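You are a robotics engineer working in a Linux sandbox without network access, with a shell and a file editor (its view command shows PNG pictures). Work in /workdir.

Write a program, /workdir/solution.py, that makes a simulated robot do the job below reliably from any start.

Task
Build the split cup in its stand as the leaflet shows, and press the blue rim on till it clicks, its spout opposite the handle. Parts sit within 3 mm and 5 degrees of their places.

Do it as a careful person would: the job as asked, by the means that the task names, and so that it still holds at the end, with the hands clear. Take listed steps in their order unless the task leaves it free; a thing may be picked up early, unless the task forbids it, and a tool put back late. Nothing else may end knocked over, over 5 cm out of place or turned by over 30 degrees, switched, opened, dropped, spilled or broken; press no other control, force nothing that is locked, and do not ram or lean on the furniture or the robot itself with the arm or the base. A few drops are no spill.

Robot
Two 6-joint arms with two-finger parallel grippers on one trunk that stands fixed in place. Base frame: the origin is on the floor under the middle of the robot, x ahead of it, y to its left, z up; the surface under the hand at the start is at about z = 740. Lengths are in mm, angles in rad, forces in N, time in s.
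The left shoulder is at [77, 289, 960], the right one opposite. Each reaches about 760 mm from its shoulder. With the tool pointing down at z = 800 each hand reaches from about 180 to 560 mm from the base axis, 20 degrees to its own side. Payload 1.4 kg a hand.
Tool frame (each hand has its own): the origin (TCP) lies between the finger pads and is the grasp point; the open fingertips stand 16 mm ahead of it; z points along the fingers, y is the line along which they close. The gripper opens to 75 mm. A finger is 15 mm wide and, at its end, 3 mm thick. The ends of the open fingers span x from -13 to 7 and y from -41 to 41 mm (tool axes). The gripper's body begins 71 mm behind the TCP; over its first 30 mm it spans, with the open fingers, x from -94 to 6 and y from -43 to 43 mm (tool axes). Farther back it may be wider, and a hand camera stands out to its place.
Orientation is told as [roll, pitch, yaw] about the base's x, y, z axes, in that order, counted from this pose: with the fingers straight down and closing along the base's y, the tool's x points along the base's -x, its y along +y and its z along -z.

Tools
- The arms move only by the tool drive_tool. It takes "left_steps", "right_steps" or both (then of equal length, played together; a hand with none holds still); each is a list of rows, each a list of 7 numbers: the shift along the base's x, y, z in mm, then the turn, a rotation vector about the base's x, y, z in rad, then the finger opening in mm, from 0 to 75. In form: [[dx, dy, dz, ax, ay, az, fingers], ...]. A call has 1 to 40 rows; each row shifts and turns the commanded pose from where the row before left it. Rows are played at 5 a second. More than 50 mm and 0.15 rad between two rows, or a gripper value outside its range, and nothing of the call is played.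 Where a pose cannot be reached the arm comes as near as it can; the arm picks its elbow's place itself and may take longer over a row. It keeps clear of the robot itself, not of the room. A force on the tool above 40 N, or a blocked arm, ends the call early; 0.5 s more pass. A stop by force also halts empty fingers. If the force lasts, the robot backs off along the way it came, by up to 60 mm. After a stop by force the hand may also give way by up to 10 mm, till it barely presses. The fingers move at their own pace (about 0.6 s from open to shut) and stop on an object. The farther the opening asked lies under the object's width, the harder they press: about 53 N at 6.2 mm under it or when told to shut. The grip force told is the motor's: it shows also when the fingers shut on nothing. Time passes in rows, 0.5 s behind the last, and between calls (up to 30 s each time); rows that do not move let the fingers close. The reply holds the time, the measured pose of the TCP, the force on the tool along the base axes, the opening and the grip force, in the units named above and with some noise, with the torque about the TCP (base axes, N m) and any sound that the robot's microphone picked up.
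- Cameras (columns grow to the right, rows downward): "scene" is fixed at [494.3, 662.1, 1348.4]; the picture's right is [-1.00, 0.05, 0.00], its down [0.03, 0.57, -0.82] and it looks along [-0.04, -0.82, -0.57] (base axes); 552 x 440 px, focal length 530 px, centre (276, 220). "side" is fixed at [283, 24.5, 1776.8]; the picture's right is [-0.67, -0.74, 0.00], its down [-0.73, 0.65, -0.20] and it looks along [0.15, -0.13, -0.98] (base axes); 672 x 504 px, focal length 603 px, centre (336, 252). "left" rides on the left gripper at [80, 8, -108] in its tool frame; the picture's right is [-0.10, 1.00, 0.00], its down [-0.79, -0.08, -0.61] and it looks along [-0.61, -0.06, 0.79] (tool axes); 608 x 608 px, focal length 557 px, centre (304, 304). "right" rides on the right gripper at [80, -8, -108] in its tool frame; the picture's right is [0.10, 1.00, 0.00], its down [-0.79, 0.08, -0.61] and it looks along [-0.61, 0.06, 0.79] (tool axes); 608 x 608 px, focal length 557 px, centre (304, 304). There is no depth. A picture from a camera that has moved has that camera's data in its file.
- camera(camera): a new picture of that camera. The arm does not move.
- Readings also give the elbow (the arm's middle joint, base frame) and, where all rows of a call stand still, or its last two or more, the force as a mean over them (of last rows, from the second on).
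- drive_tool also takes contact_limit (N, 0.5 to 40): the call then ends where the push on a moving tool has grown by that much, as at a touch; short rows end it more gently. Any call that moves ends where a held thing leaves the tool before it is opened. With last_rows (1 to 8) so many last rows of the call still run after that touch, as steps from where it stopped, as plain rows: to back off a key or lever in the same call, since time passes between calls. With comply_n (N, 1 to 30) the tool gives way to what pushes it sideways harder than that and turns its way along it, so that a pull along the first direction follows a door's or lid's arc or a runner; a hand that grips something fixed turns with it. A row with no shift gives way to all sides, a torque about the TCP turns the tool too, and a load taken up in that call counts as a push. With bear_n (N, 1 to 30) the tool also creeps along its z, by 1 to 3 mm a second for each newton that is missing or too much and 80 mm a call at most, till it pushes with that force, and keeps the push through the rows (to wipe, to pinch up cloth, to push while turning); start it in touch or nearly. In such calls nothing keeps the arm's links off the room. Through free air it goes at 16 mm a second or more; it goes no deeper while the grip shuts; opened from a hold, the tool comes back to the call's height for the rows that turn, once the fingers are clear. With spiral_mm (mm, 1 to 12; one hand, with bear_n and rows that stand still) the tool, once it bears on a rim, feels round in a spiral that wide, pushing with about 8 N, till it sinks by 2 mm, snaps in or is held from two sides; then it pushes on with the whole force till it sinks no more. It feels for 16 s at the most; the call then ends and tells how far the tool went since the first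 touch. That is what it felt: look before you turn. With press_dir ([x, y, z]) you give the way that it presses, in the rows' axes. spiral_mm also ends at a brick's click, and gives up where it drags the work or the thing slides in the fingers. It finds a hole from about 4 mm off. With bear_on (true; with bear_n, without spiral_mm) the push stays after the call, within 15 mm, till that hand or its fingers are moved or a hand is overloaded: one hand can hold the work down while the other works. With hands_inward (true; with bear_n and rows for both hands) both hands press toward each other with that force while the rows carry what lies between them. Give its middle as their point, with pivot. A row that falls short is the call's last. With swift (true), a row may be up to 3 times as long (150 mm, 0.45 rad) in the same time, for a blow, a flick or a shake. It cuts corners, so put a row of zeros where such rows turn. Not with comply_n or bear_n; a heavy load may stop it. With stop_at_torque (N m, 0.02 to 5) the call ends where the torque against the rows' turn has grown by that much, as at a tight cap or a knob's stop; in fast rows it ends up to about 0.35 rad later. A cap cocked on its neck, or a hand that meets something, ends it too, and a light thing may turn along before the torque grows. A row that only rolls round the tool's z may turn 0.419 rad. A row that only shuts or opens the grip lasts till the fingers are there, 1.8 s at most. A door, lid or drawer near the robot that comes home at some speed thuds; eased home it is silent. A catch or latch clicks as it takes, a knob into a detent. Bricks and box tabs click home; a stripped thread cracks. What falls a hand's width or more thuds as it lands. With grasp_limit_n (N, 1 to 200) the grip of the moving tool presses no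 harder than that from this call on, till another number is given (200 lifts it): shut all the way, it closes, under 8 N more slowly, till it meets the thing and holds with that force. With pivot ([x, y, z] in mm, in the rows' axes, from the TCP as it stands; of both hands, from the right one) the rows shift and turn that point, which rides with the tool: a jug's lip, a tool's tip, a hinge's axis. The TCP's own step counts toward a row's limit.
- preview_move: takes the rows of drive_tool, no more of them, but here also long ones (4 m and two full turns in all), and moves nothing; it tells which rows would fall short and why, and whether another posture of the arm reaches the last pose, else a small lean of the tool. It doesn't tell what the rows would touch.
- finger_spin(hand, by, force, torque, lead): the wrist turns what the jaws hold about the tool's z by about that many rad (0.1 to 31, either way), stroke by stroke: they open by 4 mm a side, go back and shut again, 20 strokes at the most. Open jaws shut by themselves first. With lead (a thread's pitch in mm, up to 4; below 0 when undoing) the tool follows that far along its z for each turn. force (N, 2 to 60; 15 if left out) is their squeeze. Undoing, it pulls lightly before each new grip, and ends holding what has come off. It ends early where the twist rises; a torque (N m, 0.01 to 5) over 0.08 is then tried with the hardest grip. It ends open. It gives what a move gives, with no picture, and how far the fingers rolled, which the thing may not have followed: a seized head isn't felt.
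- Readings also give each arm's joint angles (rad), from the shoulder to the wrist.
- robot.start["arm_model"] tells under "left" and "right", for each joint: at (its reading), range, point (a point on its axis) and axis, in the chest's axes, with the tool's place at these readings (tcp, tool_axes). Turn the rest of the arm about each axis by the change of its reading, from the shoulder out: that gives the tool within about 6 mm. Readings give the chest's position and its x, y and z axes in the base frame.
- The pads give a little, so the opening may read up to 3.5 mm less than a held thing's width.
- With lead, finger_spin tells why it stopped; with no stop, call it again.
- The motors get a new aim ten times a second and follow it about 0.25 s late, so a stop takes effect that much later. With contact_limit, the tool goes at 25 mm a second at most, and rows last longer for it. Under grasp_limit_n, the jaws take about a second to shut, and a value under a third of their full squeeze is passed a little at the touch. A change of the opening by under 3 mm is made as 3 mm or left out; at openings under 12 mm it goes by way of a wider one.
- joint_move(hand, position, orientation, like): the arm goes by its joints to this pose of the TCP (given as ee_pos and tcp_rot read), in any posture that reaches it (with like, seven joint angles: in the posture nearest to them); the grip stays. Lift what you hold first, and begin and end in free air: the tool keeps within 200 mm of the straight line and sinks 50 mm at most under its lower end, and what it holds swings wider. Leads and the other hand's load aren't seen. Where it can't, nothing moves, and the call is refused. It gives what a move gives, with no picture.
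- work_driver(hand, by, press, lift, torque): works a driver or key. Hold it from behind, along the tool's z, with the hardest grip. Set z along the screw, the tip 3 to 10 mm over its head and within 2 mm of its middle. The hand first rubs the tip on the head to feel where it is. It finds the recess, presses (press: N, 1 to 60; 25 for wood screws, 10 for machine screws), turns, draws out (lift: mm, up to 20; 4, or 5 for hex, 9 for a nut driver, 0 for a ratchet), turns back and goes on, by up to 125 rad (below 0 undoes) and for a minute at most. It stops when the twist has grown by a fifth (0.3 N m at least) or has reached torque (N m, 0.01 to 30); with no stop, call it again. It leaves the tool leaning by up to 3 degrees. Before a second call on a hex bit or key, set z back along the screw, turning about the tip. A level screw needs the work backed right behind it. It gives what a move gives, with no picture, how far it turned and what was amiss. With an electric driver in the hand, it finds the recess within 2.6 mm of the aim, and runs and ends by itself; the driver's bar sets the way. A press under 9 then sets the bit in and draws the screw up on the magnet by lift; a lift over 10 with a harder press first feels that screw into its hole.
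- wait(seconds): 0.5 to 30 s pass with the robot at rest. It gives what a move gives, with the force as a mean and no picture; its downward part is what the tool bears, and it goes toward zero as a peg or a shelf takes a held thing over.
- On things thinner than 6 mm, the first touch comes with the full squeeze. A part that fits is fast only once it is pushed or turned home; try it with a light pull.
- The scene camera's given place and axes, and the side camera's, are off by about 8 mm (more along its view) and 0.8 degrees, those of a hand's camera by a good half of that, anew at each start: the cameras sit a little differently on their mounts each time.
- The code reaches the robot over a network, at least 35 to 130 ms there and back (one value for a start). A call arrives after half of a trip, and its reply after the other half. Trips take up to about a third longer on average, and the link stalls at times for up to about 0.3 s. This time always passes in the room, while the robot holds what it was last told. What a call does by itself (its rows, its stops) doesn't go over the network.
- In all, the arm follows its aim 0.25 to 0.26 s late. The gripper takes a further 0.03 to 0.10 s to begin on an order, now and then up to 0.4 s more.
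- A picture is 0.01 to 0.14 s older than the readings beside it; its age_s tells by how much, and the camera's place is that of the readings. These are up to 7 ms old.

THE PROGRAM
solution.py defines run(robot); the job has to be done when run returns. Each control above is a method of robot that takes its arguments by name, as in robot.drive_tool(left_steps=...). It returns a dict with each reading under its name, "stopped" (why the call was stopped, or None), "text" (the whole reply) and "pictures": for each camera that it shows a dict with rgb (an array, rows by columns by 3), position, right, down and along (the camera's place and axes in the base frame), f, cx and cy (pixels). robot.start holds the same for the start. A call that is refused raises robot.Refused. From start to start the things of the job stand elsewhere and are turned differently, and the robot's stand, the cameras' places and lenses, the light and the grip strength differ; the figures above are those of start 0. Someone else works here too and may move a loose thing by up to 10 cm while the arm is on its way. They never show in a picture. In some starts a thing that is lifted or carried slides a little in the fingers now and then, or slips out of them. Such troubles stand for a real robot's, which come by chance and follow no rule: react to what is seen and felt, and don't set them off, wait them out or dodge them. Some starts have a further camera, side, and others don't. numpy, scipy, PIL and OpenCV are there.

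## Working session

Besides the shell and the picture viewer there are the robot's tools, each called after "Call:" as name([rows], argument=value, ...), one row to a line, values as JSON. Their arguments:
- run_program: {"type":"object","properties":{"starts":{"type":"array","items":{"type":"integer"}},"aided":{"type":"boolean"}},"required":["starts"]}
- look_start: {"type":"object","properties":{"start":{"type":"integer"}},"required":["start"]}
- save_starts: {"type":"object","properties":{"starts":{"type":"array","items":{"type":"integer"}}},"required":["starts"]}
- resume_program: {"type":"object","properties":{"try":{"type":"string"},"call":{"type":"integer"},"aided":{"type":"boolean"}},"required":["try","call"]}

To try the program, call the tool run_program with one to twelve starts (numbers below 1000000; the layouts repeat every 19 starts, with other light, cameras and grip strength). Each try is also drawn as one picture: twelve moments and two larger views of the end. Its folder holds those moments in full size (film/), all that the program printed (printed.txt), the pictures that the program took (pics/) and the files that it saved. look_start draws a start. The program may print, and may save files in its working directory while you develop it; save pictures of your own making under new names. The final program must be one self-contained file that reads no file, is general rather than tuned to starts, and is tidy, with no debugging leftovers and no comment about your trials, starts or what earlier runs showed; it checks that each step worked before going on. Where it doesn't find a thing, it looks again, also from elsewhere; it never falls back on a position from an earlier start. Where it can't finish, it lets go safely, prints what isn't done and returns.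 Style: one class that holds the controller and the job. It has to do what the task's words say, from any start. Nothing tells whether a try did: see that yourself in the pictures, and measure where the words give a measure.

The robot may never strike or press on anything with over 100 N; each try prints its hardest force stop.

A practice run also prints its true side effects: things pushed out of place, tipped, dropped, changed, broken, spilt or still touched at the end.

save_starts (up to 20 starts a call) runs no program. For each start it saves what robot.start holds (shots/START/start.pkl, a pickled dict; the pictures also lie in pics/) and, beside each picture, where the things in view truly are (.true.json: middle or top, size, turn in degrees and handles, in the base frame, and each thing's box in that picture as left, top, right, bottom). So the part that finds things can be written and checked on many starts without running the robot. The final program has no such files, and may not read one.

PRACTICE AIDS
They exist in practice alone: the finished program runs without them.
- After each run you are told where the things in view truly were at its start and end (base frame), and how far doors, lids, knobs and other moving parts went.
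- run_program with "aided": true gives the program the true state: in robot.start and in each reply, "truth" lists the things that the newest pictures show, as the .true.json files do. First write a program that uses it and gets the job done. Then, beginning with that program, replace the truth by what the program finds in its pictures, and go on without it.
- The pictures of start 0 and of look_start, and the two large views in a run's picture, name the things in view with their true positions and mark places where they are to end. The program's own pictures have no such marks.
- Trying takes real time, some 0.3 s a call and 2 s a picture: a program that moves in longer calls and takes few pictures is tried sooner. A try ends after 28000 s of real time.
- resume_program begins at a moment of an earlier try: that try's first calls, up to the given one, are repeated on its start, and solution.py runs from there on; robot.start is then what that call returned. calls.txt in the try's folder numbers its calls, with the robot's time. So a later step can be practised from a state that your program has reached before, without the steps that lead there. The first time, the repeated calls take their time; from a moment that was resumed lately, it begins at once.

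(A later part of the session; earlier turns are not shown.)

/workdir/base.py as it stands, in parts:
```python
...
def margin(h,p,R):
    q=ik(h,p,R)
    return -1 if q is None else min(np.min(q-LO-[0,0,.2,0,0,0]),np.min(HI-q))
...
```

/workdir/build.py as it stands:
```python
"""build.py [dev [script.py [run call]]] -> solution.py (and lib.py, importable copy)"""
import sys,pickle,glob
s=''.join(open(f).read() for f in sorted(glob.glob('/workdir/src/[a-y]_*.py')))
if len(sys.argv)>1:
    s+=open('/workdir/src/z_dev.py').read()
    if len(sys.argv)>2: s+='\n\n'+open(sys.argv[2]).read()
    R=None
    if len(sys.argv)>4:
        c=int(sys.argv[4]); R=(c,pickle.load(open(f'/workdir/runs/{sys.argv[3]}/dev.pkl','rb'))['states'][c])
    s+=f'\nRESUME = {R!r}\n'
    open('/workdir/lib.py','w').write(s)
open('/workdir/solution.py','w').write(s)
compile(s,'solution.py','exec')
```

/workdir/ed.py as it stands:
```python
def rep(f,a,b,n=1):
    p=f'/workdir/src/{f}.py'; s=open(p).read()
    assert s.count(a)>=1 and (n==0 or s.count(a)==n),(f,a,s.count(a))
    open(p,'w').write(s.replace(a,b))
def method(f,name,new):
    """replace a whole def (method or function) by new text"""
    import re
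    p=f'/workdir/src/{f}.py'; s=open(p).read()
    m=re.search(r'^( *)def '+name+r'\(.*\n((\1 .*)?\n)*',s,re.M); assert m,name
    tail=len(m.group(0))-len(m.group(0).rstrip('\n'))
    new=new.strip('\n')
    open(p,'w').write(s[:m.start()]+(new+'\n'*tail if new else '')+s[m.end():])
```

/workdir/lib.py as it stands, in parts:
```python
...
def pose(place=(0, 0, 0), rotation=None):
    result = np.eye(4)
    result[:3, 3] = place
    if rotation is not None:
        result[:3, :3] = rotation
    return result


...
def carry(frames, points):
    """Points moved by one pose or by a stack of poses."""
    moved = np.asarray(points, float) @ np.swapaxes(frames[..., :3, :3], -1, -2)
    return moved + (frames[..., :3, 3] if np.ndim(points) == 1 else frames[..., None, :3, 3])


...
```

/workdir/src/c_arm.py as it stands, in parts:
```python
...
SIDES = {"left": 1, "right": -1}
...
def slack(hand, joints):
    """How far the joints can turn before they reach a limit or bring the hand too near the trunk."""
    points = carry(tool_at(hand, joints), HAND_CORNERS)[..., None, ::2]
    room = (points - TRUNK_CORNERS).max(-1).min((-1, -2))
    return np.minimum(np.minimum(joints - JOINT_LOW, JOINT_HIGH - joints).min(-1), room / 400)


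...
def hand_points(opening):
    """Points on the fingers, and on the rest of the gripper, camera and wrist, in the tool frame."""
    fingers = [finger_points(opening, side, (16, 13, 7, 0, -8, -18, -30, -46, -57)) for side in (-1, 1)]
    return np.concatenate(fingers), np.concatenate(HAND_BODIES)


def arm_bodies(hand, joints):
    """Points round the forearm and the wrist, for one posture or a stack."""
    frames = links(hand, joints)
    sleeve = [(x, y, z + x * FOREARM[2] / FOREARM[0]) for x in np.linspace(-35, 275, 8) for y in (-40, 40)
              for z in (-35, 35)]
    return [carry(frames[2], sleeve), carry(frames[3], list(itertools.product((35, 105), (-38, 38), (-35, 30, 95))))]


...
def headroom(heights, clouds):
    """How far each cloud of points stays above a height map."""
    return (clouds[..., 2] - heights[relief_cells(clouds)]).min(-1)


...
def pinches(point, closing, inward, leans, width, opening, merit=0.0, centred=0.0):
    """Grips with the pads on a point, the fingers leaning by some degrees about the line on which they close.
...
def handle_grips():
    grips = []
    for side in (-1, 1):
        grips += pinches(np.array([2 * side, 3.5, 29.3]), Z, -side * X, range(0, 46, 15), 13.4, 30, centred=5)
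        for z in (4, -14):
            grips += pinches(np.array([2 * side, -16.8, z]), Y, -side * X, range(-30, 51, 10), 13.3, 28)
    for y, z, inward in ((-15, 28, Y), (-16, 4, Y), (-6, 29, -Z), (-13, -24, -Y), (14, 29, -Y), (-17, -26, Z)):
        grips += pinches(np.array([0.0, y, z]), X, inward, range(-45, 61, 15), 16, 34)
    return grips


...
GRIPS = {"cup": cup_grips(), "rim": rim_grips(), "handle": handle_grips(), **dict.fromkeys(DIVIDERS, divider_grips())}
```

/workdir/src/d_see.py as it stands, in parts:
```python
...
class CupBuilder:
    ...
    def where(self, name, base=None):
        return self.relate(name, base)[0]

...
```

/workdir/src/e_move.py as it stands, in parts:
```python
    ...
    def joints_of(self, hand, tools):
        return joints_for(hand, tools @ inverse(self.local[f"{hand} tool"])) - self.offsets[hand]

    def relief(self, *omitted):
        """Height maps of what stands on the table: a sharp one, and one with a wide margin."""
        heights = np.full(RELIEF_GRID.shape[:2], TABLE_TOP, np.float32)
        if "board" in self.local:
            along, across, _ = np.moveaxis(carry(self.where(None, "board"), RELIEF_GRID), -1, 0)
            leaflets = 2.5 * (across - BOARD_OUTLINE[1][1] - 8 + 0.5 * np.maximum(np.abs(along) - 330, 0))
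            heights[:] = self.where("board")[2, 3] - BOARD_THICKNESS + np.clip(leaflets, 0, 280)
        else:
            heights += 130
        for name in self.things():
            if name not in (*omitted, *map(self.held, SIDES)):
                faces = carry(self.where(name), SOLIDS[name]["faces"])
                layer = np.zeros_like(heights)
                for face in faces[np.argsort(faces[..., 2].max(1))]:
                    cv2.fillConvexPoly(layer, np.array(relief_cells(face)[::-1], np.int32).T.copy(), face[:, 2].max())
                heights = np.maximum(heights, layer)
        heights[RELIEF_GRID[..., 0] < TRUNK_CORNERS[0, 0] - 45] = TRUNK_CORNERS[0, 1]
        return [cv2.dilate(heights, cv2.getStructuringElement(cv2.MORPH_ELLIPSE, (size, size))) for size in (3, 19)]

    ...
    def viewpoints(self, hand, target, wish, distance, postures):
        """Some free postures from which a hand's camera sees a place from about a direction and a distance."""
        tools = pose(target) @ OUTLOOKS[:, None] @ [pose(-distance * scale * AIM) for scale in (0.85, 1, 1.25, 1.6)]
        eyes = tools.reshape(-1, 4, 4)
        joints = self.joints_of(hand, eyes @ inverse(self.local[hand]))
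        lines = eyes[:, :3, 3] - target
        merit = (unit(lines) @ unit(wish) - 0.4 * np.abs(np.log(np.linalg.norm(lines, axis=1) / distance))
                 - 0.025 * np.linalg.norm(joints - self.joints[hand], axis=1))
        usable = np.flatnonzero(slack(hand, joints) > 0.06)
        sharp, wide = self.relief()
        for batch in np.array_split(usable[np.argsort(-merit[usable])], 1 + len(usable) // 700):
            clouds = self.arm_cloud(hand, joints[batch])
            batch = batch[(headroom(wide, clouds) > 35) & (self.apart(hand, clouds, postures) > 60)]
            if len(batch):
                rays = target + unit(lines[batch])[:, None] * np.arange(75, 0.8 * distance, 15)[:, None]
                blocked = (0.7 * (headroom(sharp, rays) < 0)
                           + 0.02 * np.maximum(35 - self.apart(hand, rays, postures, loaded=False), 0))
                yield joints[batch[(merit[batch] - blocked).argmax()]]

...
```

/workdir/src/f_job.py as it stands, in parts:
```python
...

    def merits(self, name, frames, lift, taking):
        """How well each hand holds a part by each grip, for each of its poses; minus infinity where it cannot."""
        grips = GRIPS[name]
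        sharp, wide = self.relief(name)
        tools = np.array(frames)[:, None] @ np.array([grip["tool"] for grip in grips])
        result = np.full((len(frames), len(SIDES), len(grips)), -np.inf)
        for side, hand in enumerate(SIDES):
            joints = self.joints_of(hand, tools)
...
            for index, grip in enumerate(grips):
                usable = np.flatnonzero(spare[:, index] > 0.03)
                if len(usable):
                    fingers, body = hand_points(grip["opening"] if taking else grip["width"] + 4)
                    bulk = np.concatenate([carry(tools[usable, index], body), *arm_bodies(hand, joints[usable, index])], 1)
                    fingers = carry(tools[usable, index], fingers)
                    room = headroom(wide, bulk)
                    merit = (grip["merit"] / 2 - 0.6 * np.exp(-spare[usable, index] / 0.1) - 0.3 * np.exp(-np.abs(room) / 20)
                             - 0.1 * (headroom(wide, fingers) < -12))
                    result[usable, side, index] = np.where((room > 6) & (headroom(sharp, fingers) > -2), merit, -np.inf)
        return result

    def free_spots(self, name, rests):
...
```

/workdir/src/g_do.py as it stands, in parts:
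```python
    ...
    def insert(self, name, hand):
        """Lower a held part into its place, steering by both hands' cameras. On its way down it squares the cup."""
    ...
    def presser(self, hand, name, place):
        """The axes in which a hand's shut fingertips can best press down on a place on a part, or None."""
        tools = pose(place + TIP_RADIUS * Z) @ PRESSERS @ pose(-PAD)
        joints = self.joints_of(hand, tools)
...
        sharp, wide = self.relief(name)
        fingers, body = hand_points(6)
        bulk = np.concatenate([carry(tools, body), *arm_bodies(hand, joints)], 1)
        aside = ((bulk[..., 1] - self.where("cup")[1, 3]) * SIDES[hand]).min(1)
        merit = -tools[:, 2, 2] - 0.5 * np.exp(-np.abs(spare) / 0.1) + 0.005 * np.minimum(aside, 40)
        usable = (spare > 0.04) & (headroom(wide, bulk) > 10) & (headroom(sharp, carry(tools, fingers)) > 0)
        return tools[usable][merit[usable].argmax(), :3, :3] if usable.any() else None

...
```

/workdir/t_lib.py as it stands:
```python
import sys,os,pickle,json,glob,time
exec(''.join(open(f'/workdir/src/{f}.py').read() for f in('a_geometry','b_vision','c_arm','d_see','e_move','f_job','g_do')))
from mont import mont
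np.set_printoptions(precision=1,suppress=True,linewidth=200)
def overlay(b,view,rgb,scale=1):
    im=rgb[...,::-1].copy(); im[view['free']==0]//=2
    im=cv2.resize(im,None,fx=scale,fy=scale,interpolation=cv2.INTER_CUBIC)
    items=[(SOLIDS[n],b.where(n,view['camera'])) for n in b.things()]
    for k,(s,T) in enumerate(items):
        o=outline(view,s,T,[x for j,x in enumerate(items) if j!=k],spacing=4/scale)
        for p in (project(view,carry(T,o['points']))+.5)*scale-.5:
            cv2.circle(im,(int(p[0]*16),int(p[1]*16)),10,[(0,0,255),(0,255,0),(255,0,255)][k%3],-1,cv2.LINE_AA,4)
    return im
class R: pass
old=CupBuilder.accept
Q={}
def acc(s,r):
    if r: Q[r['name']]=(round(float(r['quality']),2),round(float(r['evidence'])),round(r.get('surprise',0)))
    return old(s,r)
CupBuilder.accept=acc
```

```bash
cd /workdir && cat > /tmp/e.py <<'EOF'
import sys,re; sys.path.insert(0,'/workdir')
from ed import *
rep('e_move','''a sharp one, and one with a wide margin."""''','''a sharp one, one with a wide margin and one with a narrow one."""''')
rep('e_move','for size in (3, 19)]','for size in (3, 19, 7)]')
rep('e_move','sharp, wide = self.relief()','sharp, wide, _ = self.relief()')
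rep('g_do','sharp, wide = self.relief(name)','sharp, wide, _ = self.relief(name)')
method('f_job','merits','''
    def merits(self, name, frames, lift, taking):
        """How well each hand holds a part by each grip, for each of its poses; minus infinity where it cannot."""
        grips = GRIPS[name]
        sharp, wide, narrow = self.relief(name)
        tools = np.array(frames)[:, None] @ np.array([grip["tool"] for grip in grips])
        result = np.full((len(frames), len(SIDES), len(grips)), -np.inf)
        for side, hand in enumerate(SIDES):
            joints = self.joints_of(hand, tools)
            spare = np.minimum(slack(hand, joints), slack(hand, self.joints_of(hand, pose(lift * Z) @ tools)))
            for index in np.flatnonzero((spare > 0.03).any(0)):
                grip, usable = grips[index], (np.flatnonzero(spare[:, index] > 0.03), index)
                fingers, body = (carry(tools[usable], points)
                                 for points in hand_points(grip["opening"] if taking else grip["width"] + 4))
                bulk = np.concatenate([body, *arm_bodies(hand, joints[usable])], 1)
                merit = (grip["merit"] / 2 - 0.6 * np.exp(-spare[usable] / 0.1) - 0.1 * (headroom(wide, fingers) < -12)
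                         - 0.3 * np.exp(-np.maximum(headroom(wide, bulk), -20) / 20))
                free = (headroom(narrow, bulk) > 5) & (headroom(sharp, fingers) > -2)
                result[usable[0], side, index] = np.where(free, merit, -np.inf)
        return result
''')
rep('c_arm','''Z, -side * X, range(0, 46, 15), 13.4, 30, centred=5)
        for z in (4, -14):
            grips += pinches(np.array([2 * side, -16.8, z]), Y, -side * X, range(-30, 51, 10), 13.3, 28)
''','''Z, -side * X, range(0, 46, 15), 13.4, 30, centred=5)
        for y, z, width, merit in ((-16.8, 4, 13.3, 0), (-16.8, -14, 13.3, 0), (-16.8, -28, 13.3, -0.2),
                                   (20.5, 0, 6.1, -0.4), (0, 27, 47, -0.4)):
            grips += pinches(np.array([2 * side, y, z]), Y, -side * X, range(-30, 51, 10), width, width + 15, merit)
''')
EOF
python /tmp/e.py; export OMP_NUM_THREADS=1 OPENBLAS_NUM_THREADS=1; (python t_plan.py $(seq 0 9) > /tmp/a.txt 2>&1 &  python t_plan.py $(seq 10 18) > /tmp/b.txt 2>&1; wait); cat /tmp/a.txt /tmp/b.txt | awk '{print $1,$2,$8,$9}' | tr '\n' ';'; python build.py dev
```

```text
0 cup:L.0 han:LR.2 rim:R.2;1 cup:R.1 han:LL.4 rim:R.1;2 cup:L.0 han:L.4 rim:R.2;3 cup:LR.0 han:L.1 rim:R.1;4 cup:L.0 han:LL.4 rim:R.1;5 cup:L.0 han:LL.3 rim:R.2;6 cup:L.0 han:NO rim:RR.1;7 cup:L.0 han:L.4 rim:R.1;8 cup:L.0 han:RR.4 rim:RL.1;9 cup:L.0 han:LL.4 rim:R.2;10 cup:L.0 han:LL.4 rim:R.1;11 cup:L.0 han:LL.3 rim:RR.1;12 cup:LR.0 han:LL.4 rim:RR.1;13 cup:LR.0 han:LL.3 rim:RR.0;14 cup:R.4 han:LL.4 rim:R.1;15 cup:R.1 han:LL.4 rim:R.1;16 cup:LR.0 han:L.3 rim:R.1;17 cup:L.1 han:LL.4 rim:R.1;18 cup:L.0 han:LL.4 rim:R.1;
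```

Call:
run_program(starts=[0,3,6,8,12,17], aided=true)

```text
start 0: the program ran to its end; ended at 453 s after 293 calls; force stops 0; side effects: none; picture: runs/017_start0/film.png
truly, at the start (base frame, mm): split cup middle [525.0, 148.0, 791.0], turned 0.0 degrees; wide divider middle [470.0, -305.0, 801.0], turned -90.0 degrees; medium divider middle [470.0, -185.0, 801.0], turned -90.0 degrees; medium divider middle [470.0, -345.0, 801.0], turned -90.0 degrees; narrow divider middle [470.0, -267.0, 801.0], turned -90.0 degrees; narrow divider middle [470.0, -227.0, 801.0], turned -90.0 degrees; cup handle middle [554.0, 231.0, 772.0], turned -113.0 degrees; spout rim middle [630.0, -241.0, 765.0], turned 0.0 degrees; cup stand middle [505.0, -35.0, 763.0], turned -90.0 degrees; split cup board middle [555.0, -35.0, 777.0], turned -90.0 degrees
truly, at the end (base frame, mm): split cup middle [497.0, -36.0, 809.0], turned -90.0 degrees; wide divider middle [504.0, -36.0, 823.0], turned -90.0 degrees; medium divider middle [505.0, -13.0, 823.0], turned -90.0 degrees; medium divider middle [505.0, -57.0, 823.0], turned -90.0 degrees; narrow divider middle [505.0, 8.0, 823.0], turned -90.0 degrees; narrow divider middle [503.0, -80.0, 823.0], turned -90.0 degrees; cup handle middle [420.0, -35.0, 812.0], turned -90.0 degrees; spout rim middle [630.0, -241.0, 765.0], turned 0.0 degrees
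Stopped: the rim cannot be taken as it lies. Not in place: rim.
done ['cup', 'wide divider', 'first medium divider', 'second medium divider', 'first narrow divider', 'second narrow divider', 'handle'] calls 293 pics 110 cpu 78 t 452.8

start 3: the program ran to its end; ended at 547 s after 335 calls; force stops 0; side effects: none; picture: runs/017_start3/film.png
truly, at the start (base frame, mm): split cup middle [522.0, 82.0, 791.0], turned 94.0 degrees; wide divider middle [470.0, -405.0, 801.0], turned -90.0 degrees; medium divider middle [470.0, -285.0, 801.0], turned -90.0 degrees; medium divider middle [470.0, -445.0, 801.0], turned -90.0 degrees; narrow divider middle [470.0, -367.0, 801.0], turned -90.0 degrees; narrow divider middle [470.0, -327.0, 801.0], turned -90.0 degrees; cup handle middle [487.0, 233.0, 772.0], turned -176.0 degrees; spout rim middle [630.0, -341.0, 765.0], turned 0.0 degrees; cup stand middle [505.0, -135.0, 763.0], turned -90.0 degrees; split cup board middle [555.0, -135.0, 777.0], turned -90.0 degrees
truly, at the end (base frame, mm): split cup middle [497.0, -135.0, 809.0], turned -90.0 degrees; wide divider middle [503.0, -135.0, 823.0], turned -90.0 degrees; medium divider middle [503.0, -157.0, 823.0], turned -90.0 degrees; medium divider middle [503.0, -114.0, 823.0], turned -90.0 degrees; narrow divider middle [504.0, -91.0, 823.0], turned -90.0 degrees; narrow divider middle [504.0, -179.0, 823.0], turned -90.0 degrees; cup handle middle [420.0, -136.0, 812.0], turned -90.0 degrees; spout rim middle [630.0, -341.0, 765.0], turned 0.0 degrees; cup stand middle [505.0, -135.0, 763.0], turned -90.0 degrees
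Stopped: the rim cannot be taken as it lies. Not in place: rim.
done ['cup', 'wide divider', 'first medium divider', 'second medium divider', 'first narrow divider', 'second narrow divider', 'handle'] calls 335 pics 126 cpu 91 t 547.3

start 6: the program ran to its end; ended at 408 s after 265 calls; force stops 0; side effects: none; picture: runs/017_start6/film.png
truly, at the start (base frame, mm): split cup middle [575.0, 198.0, 791.0], turned 0.0 degrees; wide divider middle [520.0, -255.0, 801.0], turned -90.0 degrees; medium divider middle [520.0, -135.0, 801.0], turned -90.0 degrees; medium divider middle [520.0, -295.0, 801.0], turned -90.0 degrees; narrow divider middle [520.0, -216.0, 801.0], turned -90.0 degrees; narrow divider middle [520.0, -176.0, 801.0], turned -90.0 degrees; cup handle middle [484.0, 331.0, 757.0], turned -25.0 degrees; spout rim middle [680.0, -191.0, 765.0], turned 0.0 degrees; cup stand middle [555.0, 15.0, 763.0], turned -90.0 degrees; split cup board middle [605.0, 15.0, 777.0], turned -90.0 degrees
truly, at the end (base frame, mm): split cup middle [548.0, 14.0, 809.0], turned -90.0 degrees; wide divider middle [555.0, 14.0, 823.0], turned -90.0 degrees; medium divider middle [555.0, 36.0, 823.0], turned -90.0 degrees; medium divider middle [555.0, -8.0, 823.0], turned -90.0 degrees; narrow divider middle [556.0, 58.0, 823.0], turned -90.0 degrees; narrow divider middle [556.0, -30.0, 823.0], turned -90.0 degrees; cup handle middle [471.0, 13.0, 812.0], turned -90.0 degrees; spout rim middle [680.0, -191.0, 765.0], turned 0.0 degrees
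Stopped: the rim cannot be taken as it lies. Not in place: rim.
done ['cup', 'wide divider', 'first medium divider', 'second medium divider', 'first narrow divider', 'second narrow divider', 'handle'] calls 265 pics 102 cpu 72 t 408.5

start 8: the program ran to its end; ended at 511 s after 370 calls; force stops 0; side effects: none; picture: runs/017_start8/film.png
truly, at the start (base frame, mm): split cup middle [603.0, 245.0, 791.0], turned -76.0 degrees; wide divider middle [470.0, -205.0, 801.0], turned -90.0 degrees; medium divider middle [470.0, -85.0, 801.0], turned -90.0 degrees; medium divider middle [470.0, -245.0, 801.0], turned -90.0 degrees; narrow divider middle [470.0, -167.0, 801.0], turned -90.0 degrees; narrow divider middle [470.0, -127.0, 801.0], turned -90.0 degrees; cup handle middle [362.0, 182.0, 748.0], turned -155.0 degrees; spout rim middle [627.0, -121.0, 765.0], turned 87.0 degrees; cup stand middle [505.0, 65.0, 763.0], turned -90.0 degrees; split cup board middle [555.0, 65.0, 777.0], turned -90.0 degrees
truly, at the end (base frame, mm): split cup middle [498.0, 66.0, 809.0], turned -91.0 degrees; wide divider middle [504.0, 66.0, 823.0], turned -91.0 degrees; medium divider middle [506.0, 88.0, 823.0], turned -91.0 degrees; medium divider middle [504.0, 43.0, 823.0], turned -91.0 degrees; narrow divider middle [507.0, 109.0, 823.0], turned -91.0 degrees; narrow divider middle [504.0, 22.0, 823.0], turned -91.0 degrees; cup handle middle [421.0, 68.0, 812.0], turned -91.0 degrees; spout rim middle [628.0, -121.0, 765.0], turned 87.0 degrees
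Stopped: the rim cannot be taken as it lies. Not in place: rim.
done ['cup', 'wide divider', 'first medium divider', 'second medium divider', 'first narrow divider', 'second narrow divider', 'handle'] calls 370 pics 136 cpu 85 t 511.2

start 12: the program ran to its end; ended at 474 s after 320 calls; force stops 0; side effects: none; picture: runs/017_start12/film.png
truly, at the start (base frame, mm): split cup middle [645.0, 121.0, 791.0], turned -1.0 degrees; wide divider middle [520.0, -355.0, 801.0], turned -90.0 degrees; medium divider middle [520.0, -235.0, 801.0], turned -90.0 degrees; medium divider middle [520.0, -395.0, 801.0], turned -90.0 degrees; narrow divider middle [520.0, -317.0, 801.0], turned -90.0 degrees; narrow divider middle [520.0, -277.0, 801.0], turned -90.0 degrees; cup handle middle [482.0, 212.0, 757.0], turned -76.0 degrees; spout rim middle [680.0, -291.0, 765.0], turned 0.0 degrees; cup stand middle [555.0, -85.0, 763.0], turned -90.0 degrees; split cup board middle [605.0, -85.0, 777.0], turned -90.0 degrees
truly, at the end (base frame, mm): split cup middle [547.0, -86.0, 809.0], turned -90.0 degrees; wide divider middle [554.0, -86.0, 823.0], turned -90.0 degrees; medium divider middle [554.0, -108.0, 823.0], turned -90.0 degrees; medium divider middle [555.0, -64.0, 823.0], turned -90.0 degrees; narrow divider middle [556.0, -42.0, 823.0], turned -90.0 degrees; narrow divider middle [555.0, -130.0, 823.0], turned -90.0 degrees; cup handle middle [471.0, -86.0, 812.0], turned -90.0 degrees; spout rim middle [680.0, -291.0, 765.0], turned 0.0 degrees
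Stopped: the rim cannot be taken as it lies. Not in place: rim.
done ['cup', 'wide divider', 'first medium divider', 'second medium divider', 'first narrow divider', 'second narrow divider', 'handle'] calls 320 pics 122 cpu 86 t 474.1

start 17: the program ran to its end; ended at 579 s after 417 calls; force stops 0; side effects: none; picture: runs/017_start17/film.png
truly, at the start (base frame, mm): split cup middle [623.0, 134.0, 791.0], turned -170.0 degrees; wide divider middle [520.0, -355.0, 801.0], turned -90.0 degrees; medium divider middle [520.0, -235.0, 801.0], turned -90.0 degrees; medium divider middle [520.0, -395.0, 801.0], turned -90.0 degrees; narrow divider middle [520.0, -316.0, 801.0], turned -90.0 degrees; narrow divider middle [520.0, -276.0, 801.0], turned -90.0 degrees; cup handle middle [489.0, 255.0, 757.0], turned -62.0 degrees; spout rim middle [680.0, -271.0, 765.0], turned -100.0 degrees; cup stand middle [555.0, -85.0, 763.0], turned -90.0 degrees
truly, at the end (base frame, mm): split cup middle [548.0, -86.0, 809.0], turned -91.0 degrees; wide divider middle [555.0, -86.0, 823.0], turned -91.0 degrees; medium divider middle [555.0, -108.0, 823.0], turned -91.0 degrees; medium divider middle [556.0, -64.0, 823.0], turned -91.0 degrees; narrow divider middle [557.0, -41.0, 823.0], turned -91.0 degrees; narrow divider middle [555.0, -130.0, 823.0], turned -91.0 degrees; cup handle middle [472.0, -85.0, 812.0], turned -91.0 degrees; spout rim middle [569.0, -85.0, 860.0], turned -89.0 degrees
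done ['cup', 'wide divider', 'first medium divider', 'second medium divider', 'first narrow divider', 'second narrow divider', 'handle', 'rim'] calls 417 pics 142 cpu 84 t 578.5
```

```bash
cd /workdir && ls && wc -l src/*.py && ls runs | tail -20
```

```text
bak
base.py
build.py
cup.pkl
dev.py
ed.py
grip.pkl
kin.py
lib.py
list.txt
m2.py
m3.py
m4.py
m_arm.py
m_cup.py
m_rest.py
mont.py
off.py
off2.py
pics
runs
s_play.py
s_press.py
s_prev.py
shots
show.py
solution.py
src
start0
t.py
t_find.py
t_lib.py
t_plan.py
tools_list.py
v
vis.py
  215 src/a_geometry.py
  238 src/b_vision.py
  204 src/c_arm.py
  299 src/d_see.py
  196 src/e_move.py
  136 src/f_job.py
  257 src/g_do.py
  160 src/z_dev.py
 1705 total
009_start5
009_start7
010_start1
010_start5
010_start7
011_start7
012_start7
013_start7
014_start0
014_start2
014_start3
014_start6
015_start6
016_start6
017_start0
017_start12
017_start17
017_start3
017_start6
017_start8
```

```bash
cd /workdir && cat src/f_job.py
```

```text
    # ------------------------------------------------------------ finding things

    def middle(self, name):
        return carry(self.where(name), SOLIDS[name]["middle"])

    def look(self, camera, *names):
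        """Take a picture and fit some things to it. Gives the view, with what was seen of each."""
        view = self.view(camera)
        view["seen"] = {name: self.sight(view, name) for name in names if name in self.local}
        return view

    def outlooks(self, near=None):
        """Views to search in: those of the fixed cameras, then the hands' from over the table, nearest first."""
        for camera in self.fixed:
            yield self.look(camera, "stand", "board")
        spots = [np.array([x, y, TABLE_TOP]) for x in (520, 350) for y in (100, -100, 300, -300, 480, -480)]
        if near is not None:
            spots = [np.r_[near[:2], TABLE_TOP], *sorted(spots, key=lambda spot: np.linalg.norm(spot - near))]
        for spot in spots:
            hand = "left" if spot[1] > 0 else "right"
            if not self.held(hand) and self.watch(hand, spot, Z - 0.3 * X, 400):
                yield self.look(hand, "stand", "board")
        self.withdraw()
        for camera in self.fixed:
            yield self.look(camera, "stand", "board")

    def confirm(self, name):
        """Look for a thing from close by, round where it was last, from up to three sides till it is seen clearly."""
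        place, last = self.middle(name), self.where(name, "board")
        centre = pose(SOLIDS[name]["middle"], last[:3, :3].T)
        hints = [("board", last, doubt(3, 0.05, centre)), ("board", pose(-25 * Z) @ last, doubt((8, 8, 20), 0.2, centre))]
        hand = "left" if place[1] > 0 else "right"
        if np.linalg.norm(self.where(f"{OTHER[hand]} tool")[:3, 3] - place) < 200:
            self.retire(OTHER[hand])
        for wish in ((-0.5, 0.4 * SIDES[hand], 1), (-0.6, -0.5 * SIDES[hand], 1), (-1, 0, 0.8)):
            if self.watch(hand, place, wish, 290):
                view = self.look(hand, *(other for other in ("stand", "cup", "rim", "board") if other != name))
                if self.search(view, name, hints):
                    return True
        self.forget(name)
        return False

    def find(self, name, near=None):
        """Find a thing anew, looking first near a place if one is given."""
        if not any(self.search(view, name) and self.confirm(name) for view in self.outlooks(near)):
            raise RuntimeError(f"the {name} was not found")

    def survey(self):
        """Find the board and the parts, and learn the arms' errors by looking at them from several sides."""
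        for hand in SIDES:
            self.calibrate(hand)
        if not any(self.search_board(view) for view in self.outlooks()):
            raise RuntimeError("the stand was not found")
        self.withdraw()
        for camera in self.fixed:
            view = self.look(camera, "stand", "board")
            self.search_racks(view)
            for name in ("cup", "rim", "handle"):
                if name not in self.local:
                    self.search(view, name)
        for hand, side in SIDES.items():
            for aside, wish, distance in ((40, (-0.6, 0.3, 1), 420), (190, (-0.5, 0.5, 1), 380), (90, (-1, 0, 0.8), 360)):
                if self.watch(hand, self.middle("stand") + aside * side * Y, np.multiply(wish, (1, side, 1)), distance):
                    self.search_racks(self.look(hand, "stand", "board", "rim", *DIVIDERS))
        for name in ("cup", "rim", "handle"):
            if not (name in self.local and self.confirm(name)):
                self.find(name)
        for name in DIVIDERS:
            if name not in self.local:
                self.find(name)

    # ------------------------------------------------------------ choosing grips

    def merits(self, name, frames, lift, taking):
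        """How well each hand holds a part by each grip, for each of its poses; minus infinity where it cannot."""
        grips = GRIPS[name]
        sharp, wide, narrow = self.relief(name)
        tools = np.array(frames)[:, None] @ np.array([grip["tool"] for grip in grips])
        result = np.full((len(frames), len(SIDES), len(grips)), -np.inf)
        for side, hand in enumerate(SIDES):
            joints = self.joints_of(hand, tools)
            spare = np.minimum(slack(hand, joints), slack(hand, self.joints_of(hand, pose(lift * Z) @ tools)))
            for index in np.flatnonzero((spare > 0.03).any(0)):
                grip, usable = grips[index], (np.flatnonzero(spare[:, index] > 0.03), index)
                fingers, body = (carry(tools[usable], points)
                                 for points in hand_points(grip["opening"] if taking else grip["width"] + 4))
                bulk = np.concatenate([body, *arm_bodies(hand, joints[usable])], 1)
                merit = (grip["merit"] / 2 - 0.6 * np.exp(-spare[usable] / 0.1) - 0.1 * (headroom(wide, fingers) < -12)
                         - 0.3 * np.exp(-np.maximum(headroom(wide, bulk), -20) / 20))
                free = (headroom(narrow, bulk) > 5) & (headroom(sharp, fingers) > -2)
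                result[usable[0], side, index] = np.where(free, merit, -np.inf)
        return result

    def free_spots(self, name, rests):
        """Poses in which a part may be put down on the open table, to be taken anew."""
        level = self.where("board")[2, 3] - BOARD_THICKNESS
        room = cv2.distanceTransform((self.relief(name)[0] < level + 3).astype(np.uint8), cv2.DIST_L2, 3) * RELIEF_CELL
        radius = np.linalg.norm(np.sort(np.ptp(SOLIDS[name]["corners"], axis=0))[1:]) / 2
        places = carry(self.where("board"), [(x, BOARD_OUTLINE[0][1] - radius - 14, -BOARD_THICKNESS)
                                             for x in range(-240, 241, 80)])
        return [flat_pose(*place, yaw) @ rest for place in places[room[relief_cells(places)] > radius]
                for yaw in np.radians(np.arange(0, 360, 30)) for rest in rests]

    def plan(self, name, tried):
        """The hand and the grip to take a part with, and a pose to put it down in first if it cannot go straight.

        Grips count for less if they are like those that a hand has tried in vain.
        """
        parent, goal, depth = GOALS[name]
        flips = np.array([pose(), HALF_TURN] if name in DIVIDERS else [pose()])
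        here = self.merits(name, self.where(name) @ flips, max(self.climb(name), LEAST_LIFT), True)
        for hand, grip in tried:
            likeness = np.array([(other["tool"] * grip["tool"])[:3, :3].sum() for other in GRIPS[name]]) - 3
            here[:, list(SIDES).index(hand)] -= 0.2 * np.exp(10 * likeness)
        there = self.merits(name, [self.where(parent) @ goal], depth + 15, False)[0]
        merit, spot = here + there, None
        if merit.max() < -0.8:
            spots = self.free_spots(name, RESTS[name][:3])
            between = self.merits(name, spots, LEAST_LIFT, True)
            onward = (between + there).max((1, 2))
            onward = np.maximum(onward, (between + (between + onward[:, None, None]).max(0)).max((1, 2)) - 0.5)
            detours = here + (between + onward[:, None, None])[:, None] - 0.5
            if detours.max() > merit.max():
                index = detours.max((1, 2, 3)).argmax()
                merit, spot = detours[index], spots[index]
        if not np.isfinite(merit.max()):
            raise RuntimeError(f"the {name} cannot be taken as it lies")
        flip, side, index = np.unravel_index(merit.argmax(), merit.shape)
        jacobian = adjoint(flips[flip]) @ self.relate(name, self.parent[name])[1]
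        self.assume(name, self.parent[name], self.local[name] @ flips[flip], 0.0, jacobian)
        return list(SIDES)[side], GRIPS[name][index], spot

    def climb(self, name):
        """How far a part has to be lifted to clear what stands round it."""
        return min(12 - headroom(self.relief(name)[1], carry(self.where(name), SOLIDS[name]["points"])), 120)
```

```bash
cd /workdir && cat src/g_do.py
```

```text
    # ------------------------------------------------------------ taking and putting down

    def take(self, name, hand, grip, trust):
        """Grip a part and lift it. Unless it is trusted to be there, it has to show on the way. Tells if it is held."""
        def target(up):
            return pose(up * Z) @ self.where(name) @ grip["tool"]

        self.opening[hand] = grip["opening"]
        lift = max(self.climb(name), 120 * self.where(name)[2, 2] * (name in DIVIDERS), HOVER)
        if not self.approach(hand, target(0), HOVER, lift):
            return False
        for up, tolerance in ((28, 2.0), (0, 1.0), (0, 1.0)):
            trust = self.look(hand, name)["seen"][name] or trust
            gauge = make_gauge(np.array([2.5, 1.2, 2.0]) * tolerance, 0.04, pose(PAD))
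            if not (trust and self.reach(hand, target(up), gauge)):
                self.rise(hand, HOVER)
                return False
        if self.touches(hand):
            self.bear([hand], 1)
        self.set_fingers(hand, 0)
        if not max(grip["width"] - 4.5, 0.5) < self.width(hand) < grip["width"] + 4:
            self.set_fingers(hand, grip["opening"])
            self.rise(hand, HOVER)
            return False
        self.grips[hand], pads = grip, grip["tool"] @ pose(PAD)
        self.attach(name, f"{hand} tool", doubt((1, 3, 1), (0.04, 0.02, 0.05), pads))
        flatness = 1 if grip["width"] < 3 else 4
        self.expect(name, inverse(grip["tool"]), flatness ** 2 * doubt((50, 0.4, 50), (0.01, 1, 0.01), pads))
        if self.rise(hand, 30, free=False):
            self.rise(hand, lift - 30)
        self.holds(hand, [hand])
        return self.held(hand) == name

    def holds(self, hand, cameras, *others):
        """Look at how a hand holds its part, which may have slid, and at other things. Tells whether it was seen."""
        name = self.held(hand)
        if name is None:
            return False
        pads = inverse(self.local[name]) @ pose(PAD)
        views = [self.look(camera, *others) for camera in cameras]
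        for slide, swing in ((1.0, 0.015), (6.0, 0.15)):
            self.attach(name, self.parent[name], doubt((slide, slide / 10, slide), (swing / 8, swing, swing / 8), pads))
            seen = [self.sight(view, name) for view in views]
            if False not in seen:
                break
        return any(seen)

    def let_go(self, hand, parent):
        """Open the fingers just enough, and draw them off the part."""
        name, grip = self.held(hand), self.grips[hand]
        self.follow(hand, [self.joints[hand]], free=False)
        if name:
            self.attach(name, parent, doubt((2.5, 2.5, 6), 0.04, pose(SOLIDS[name]["middle"])))
        self.set_fingers(hand, max(grip["width"] + 9, 13))
        self.straight(hand, self.where(f"{hand} tool") @ pose(30 * grip["away"] @ grip["tool"][:3, :3]), 8, free=False)
        self.rise(hand, HOVER - 25)

    def put_down(self, name, hand, spot):
        def target(up):
            return pose(up * Z) @ spot @ inverse(self.local[name])

        if self.approach(hand, target(0), HOVER):
            self.holds(hand, [hand])
            if self.held(hand) and self.reach(hand, target(10), make_gauge(4, 0.03)):
                self.straight(hand, target(-2), 6, free=False)
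                self.let_go(hand, "board")

    def set_aside(self, hand):
        """Put what a hand still holds down on the open table, turned as it is."""
        name = self.held(hand)
        spots = self.free_spots(name, resting(name, np.degrees(untwist(self.where(name))[3:])))
        spare = slack(hand, self.joints_of(hand, np.array(spots) @ inverse(self.local[name])))
        for index in np.argsort(-spare)[:3]:
            if self.held(hand):
                self.put_down(name, hand, spots[index])
        if self.held(hand):
            raise RuntimeError(f"the {name} could not be put down")

    # ------------------------------------------------------------ fitting the parts

    def offset(self, name):
        """How far a part is from its place, as a twist of that point of it which is level with the place's mouth."""
        parent, goal, depth = GOALS[name]
        frame = inverse(goal @ ENTRY[name]) @ self.where(name, parent) @ ENTRY[name]
        level = pose(np.clip(depth - frame[2, 3], 0, depth) * Z)
        return untwist(inverse(level) @ frame @ level)

    def sits(self, name, above=0.0):
        """Whether a part is in its place, or on its way in and no more than so far above it."""
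        allowance = np.multiply(above > 0, (0, 0, above, 0.04, 0.04, 0))
        return (np.abs(self.offset(name)) < PLAY[name] + allowance).all()

    def jostle(self):
        """Allow for the play of the cup in its stand after a touch."""
        if self.parent["cup"] == "stand":
            self.attach("cup", "stand", doubt((0.5, 0.5, 0.05), (0.001, 0.001, 0.015)))

    def insert(self, name, hand):
        """Lower a held part into its place, steering by both hands' cameras. On its way down it squares the cup."""
        parent, goal, depth = GOALS[name]
        other, entered = OTHER[hand], max(depth - 14, 0)

        def target(up):
            skew = self.offset("cup")[5] if parent == "cup" and up < entered - 5 else 0
            return self.where(parent) @ flat_pose(0, 0, up, -skew) @ goal @ inverse(self.local[name])

        def gauge(scale):
            return make_gauge(*(scale * np.array(part) for part in AIMING[name]), self.local[name] @ ENTRY[name])

        def seen():
            self.jostle()
            return self.holds(hand, cameras, *dict.fromkeys(("stand", parent)))

        def aim(up):
            for _ in range(4):
                self.reach(hand, target(up), gauge(1))
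                if not seen():
                    return False
                if np.linalg.norm(self.miss(hand, target(up), gauge(1.4))) < 1:
                    break
            return True

        if not self.approach(hand, target(0), depth + 25):
            return
        mouth = (self.where(parent) @ pose(depth * Z) @ goal @ ENTRY[name])[:3, 3]
        wish = np.multiply(WATCH_FROM[name], (1, SIDES[other], 1))
        watching = self.watch(other, mouth, wish, 240, [self.joints_of(hand, target(0))])
        cameras = [other, hand] if watching else [hand, *self.fixed]
        if not seen():
            return
        for _ in range(5):
            if not (self.held(hand) and aim(depth + 7)):
                return
            self.straight(hand, target(entered - 2), 5, free=False)
            if not seen():
                return
            if self.sits(name, entered + 3):
                break
            self.straight(hand, target(depth + 10), 8, free=False)
        else:
            return
        for up in np.linspace(entered, 0, 1 + int(np.ceil(entered / 25)))[1:]:
            if self.held(hand):
                self.straight(hand, target(up), 7, free=False)
        if name == "handle" and seen():
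            aim(2)
        self.let_go(hand, parent)

    def presser(self, hand, name, place):
        """The axes in which a hand's shut fingertips can best press down on a place on a part, or None."""
        tools = pose(place + TIP_RADIUS * Z) @ PRESSERS @ pose(-PAD)
        joints = self.joints_of(hand, tools)
        spare = np.minimum(slack(hand, joints), slack(hand, self.joints_of(hand, pose(40 * Z) @ tools)))
        sharp, wide, _ = self.relief(name)
        fingers, body = hand_points(6)
        bulk = np.concatenate([carry(tools, body), *arm_bodies(hand, joints)], 1)
        aside = ((bulk[..., 1] - self.where("cup")[1, 3]) * SIDES[hand]).min(1)
        merit = -tools[:, 2, 2] - 0.5 * np.exp(-np.abs(spare) / 0.1) + 0.005 * np.minimum(aside, 40)
        usable = (spare > 0.04) & (headroom(wide, bulk) > 10) & (headroom(sharp, carry(tools, fingers)) > 0)
        return tools[usable][merit[usable].argmax(), :3, :3] if usable.any() else None

    def poise(self, hand, name, point, sink):
        """Set a hand's shut fingertips on a point of a part, and lower them so much farther."""
        def target(up):
            return pose(carry(self.where(name), point) + (TIP_RADIUS + up) * Z, axes) @ pose(-PAD)

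        axes = self.presser(hand, name, carry(self.where(name), point))
        self.opening[hand] = 0
        if axes is None or not self.travel(hand, self.joints_of(hand, target(40)), gap=25):
            return False
        for up in (12, 8):
            self.look(hand, name)
            self.reach(hand, target(up), make_gauge((1.2, 1.2, 4), 0.1, pose(PAD, axes.T)))
        return self.straight(hand, target(-sink), 4, free=False)

    def bear(self, hands, force):
        """Command the joints so far ahead that their springs push each hand's fingertips down with a force."""
        commands = {}
        for hand in hands:
            push = -force * self.where(f"{hand} tool")[2, :3]
            strain = tool_jacobian(hand, self.posture(hand)).T @ np.r_[push, np.cross(PAD, push)] / STIFFNESS
            command = self.joints[hand] + strain + np.clip(strain, -FRICTION_LAG, FRICTION_LAG)
            commands[hand] = np.linspace(self.command[hand], command, 5)[1:]
        return self.play(commands)

    def press_home(self, name):
        """Push a part down into its place; the rim at both ends at once, harder and harder till it clicks."""
        points = PRESS_AT[name]
        sink = 1 if name == "rim" else self.offset(name)[2]
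        if all(self.poise(hand, name, point, sink) for hand, point in points.items()):
            for force in (5, 9, 13, 17, 21, 26) if name == "rim" else (5,):
                if self.clicked or not self.bear(points, force):
                    break
            self.bear(points, 0)
        for hand in points:
            self.rise(hand, HOVER)
            self.set_fingers(hand, 50)
        self.attach(name, self.parent[name], doubt((1.5, 1.5, 2 + abs(sink)), 0.03, pose(SOLIDS[name]["middle"])))

    def inspect(self, name):
        """Look at a part in or near its place with both hands' cameras. Tells whether it was seen there."""
        self.jostle()
        seen = [self.look(hand, *dict.fromkeys(("stand", "cup", name)))["seen"][name] for hand in SIDES]
        return any(seen) and self.sits(name, GOALS[name][2])

    def place(self, name):
        """Bring a part into its place, taking it anew wherever it ends up instead."""
        trust = self.clicked = False
        tried = []
        for _ in range(12):
            hand, grip, spot = self.plan(name, tried)
            origin = self.middle(name)
            if self.take(name, hand, grip, trust):
                if spot is None:
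                    self.insert(name, hand)
                else:
                    self.put_down(name, hand, spot)
            if self.held(hand):
                self.set_aside(hand)
            for _ in range(4):
                if not (self.sits(name, GOALS[name][2]) and self.inspect(name)):
                    break
                self.attach(name, GOALS[name][0], 0.0)
                if self.clicked if name == "rim" else self.sits(name):
                    if name == "cup":
                        self.expect(name, GOALS[name][1], doubt((0.8, 0.8, 0.3), (0.002, 0.002, 0.05)))
                    return
                if name in PRESS_AT:
                    self.press_home(name)
            before = self.middle(name)
            if not self.confirm(name):
                self.find(name, before)
            trust = np.linalg.norm(self.middle(name) - origin) < 5
            if trust:
                tried.append((hand, grip))
        raise RuntimeError(f"the {name} could not be put in its place")

    def build(self):
        """Do the job; where that fails, put down what is held and tell what is left."""
        try:
            self.survey()
            for name in GOALS:
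                self.place(name)
                self.done.append(name)
        except (RuntimeError, self.robot.Refused) as trouble:
            print(f"Stopped: {trouble}. Not in place: {', '.join(name for name in GOALS if name not in self.done)}.")
        try:
            for hand in filter(self.held, SIDES):
                self.set_aside(hand)
            self.withdraw()
        except (RuntimeError, self.robot.Refused) as trouble:
            print(f"The hands are not clear: {trouble}.")


def run(robot):
    CupBuilder(robot).build()
```

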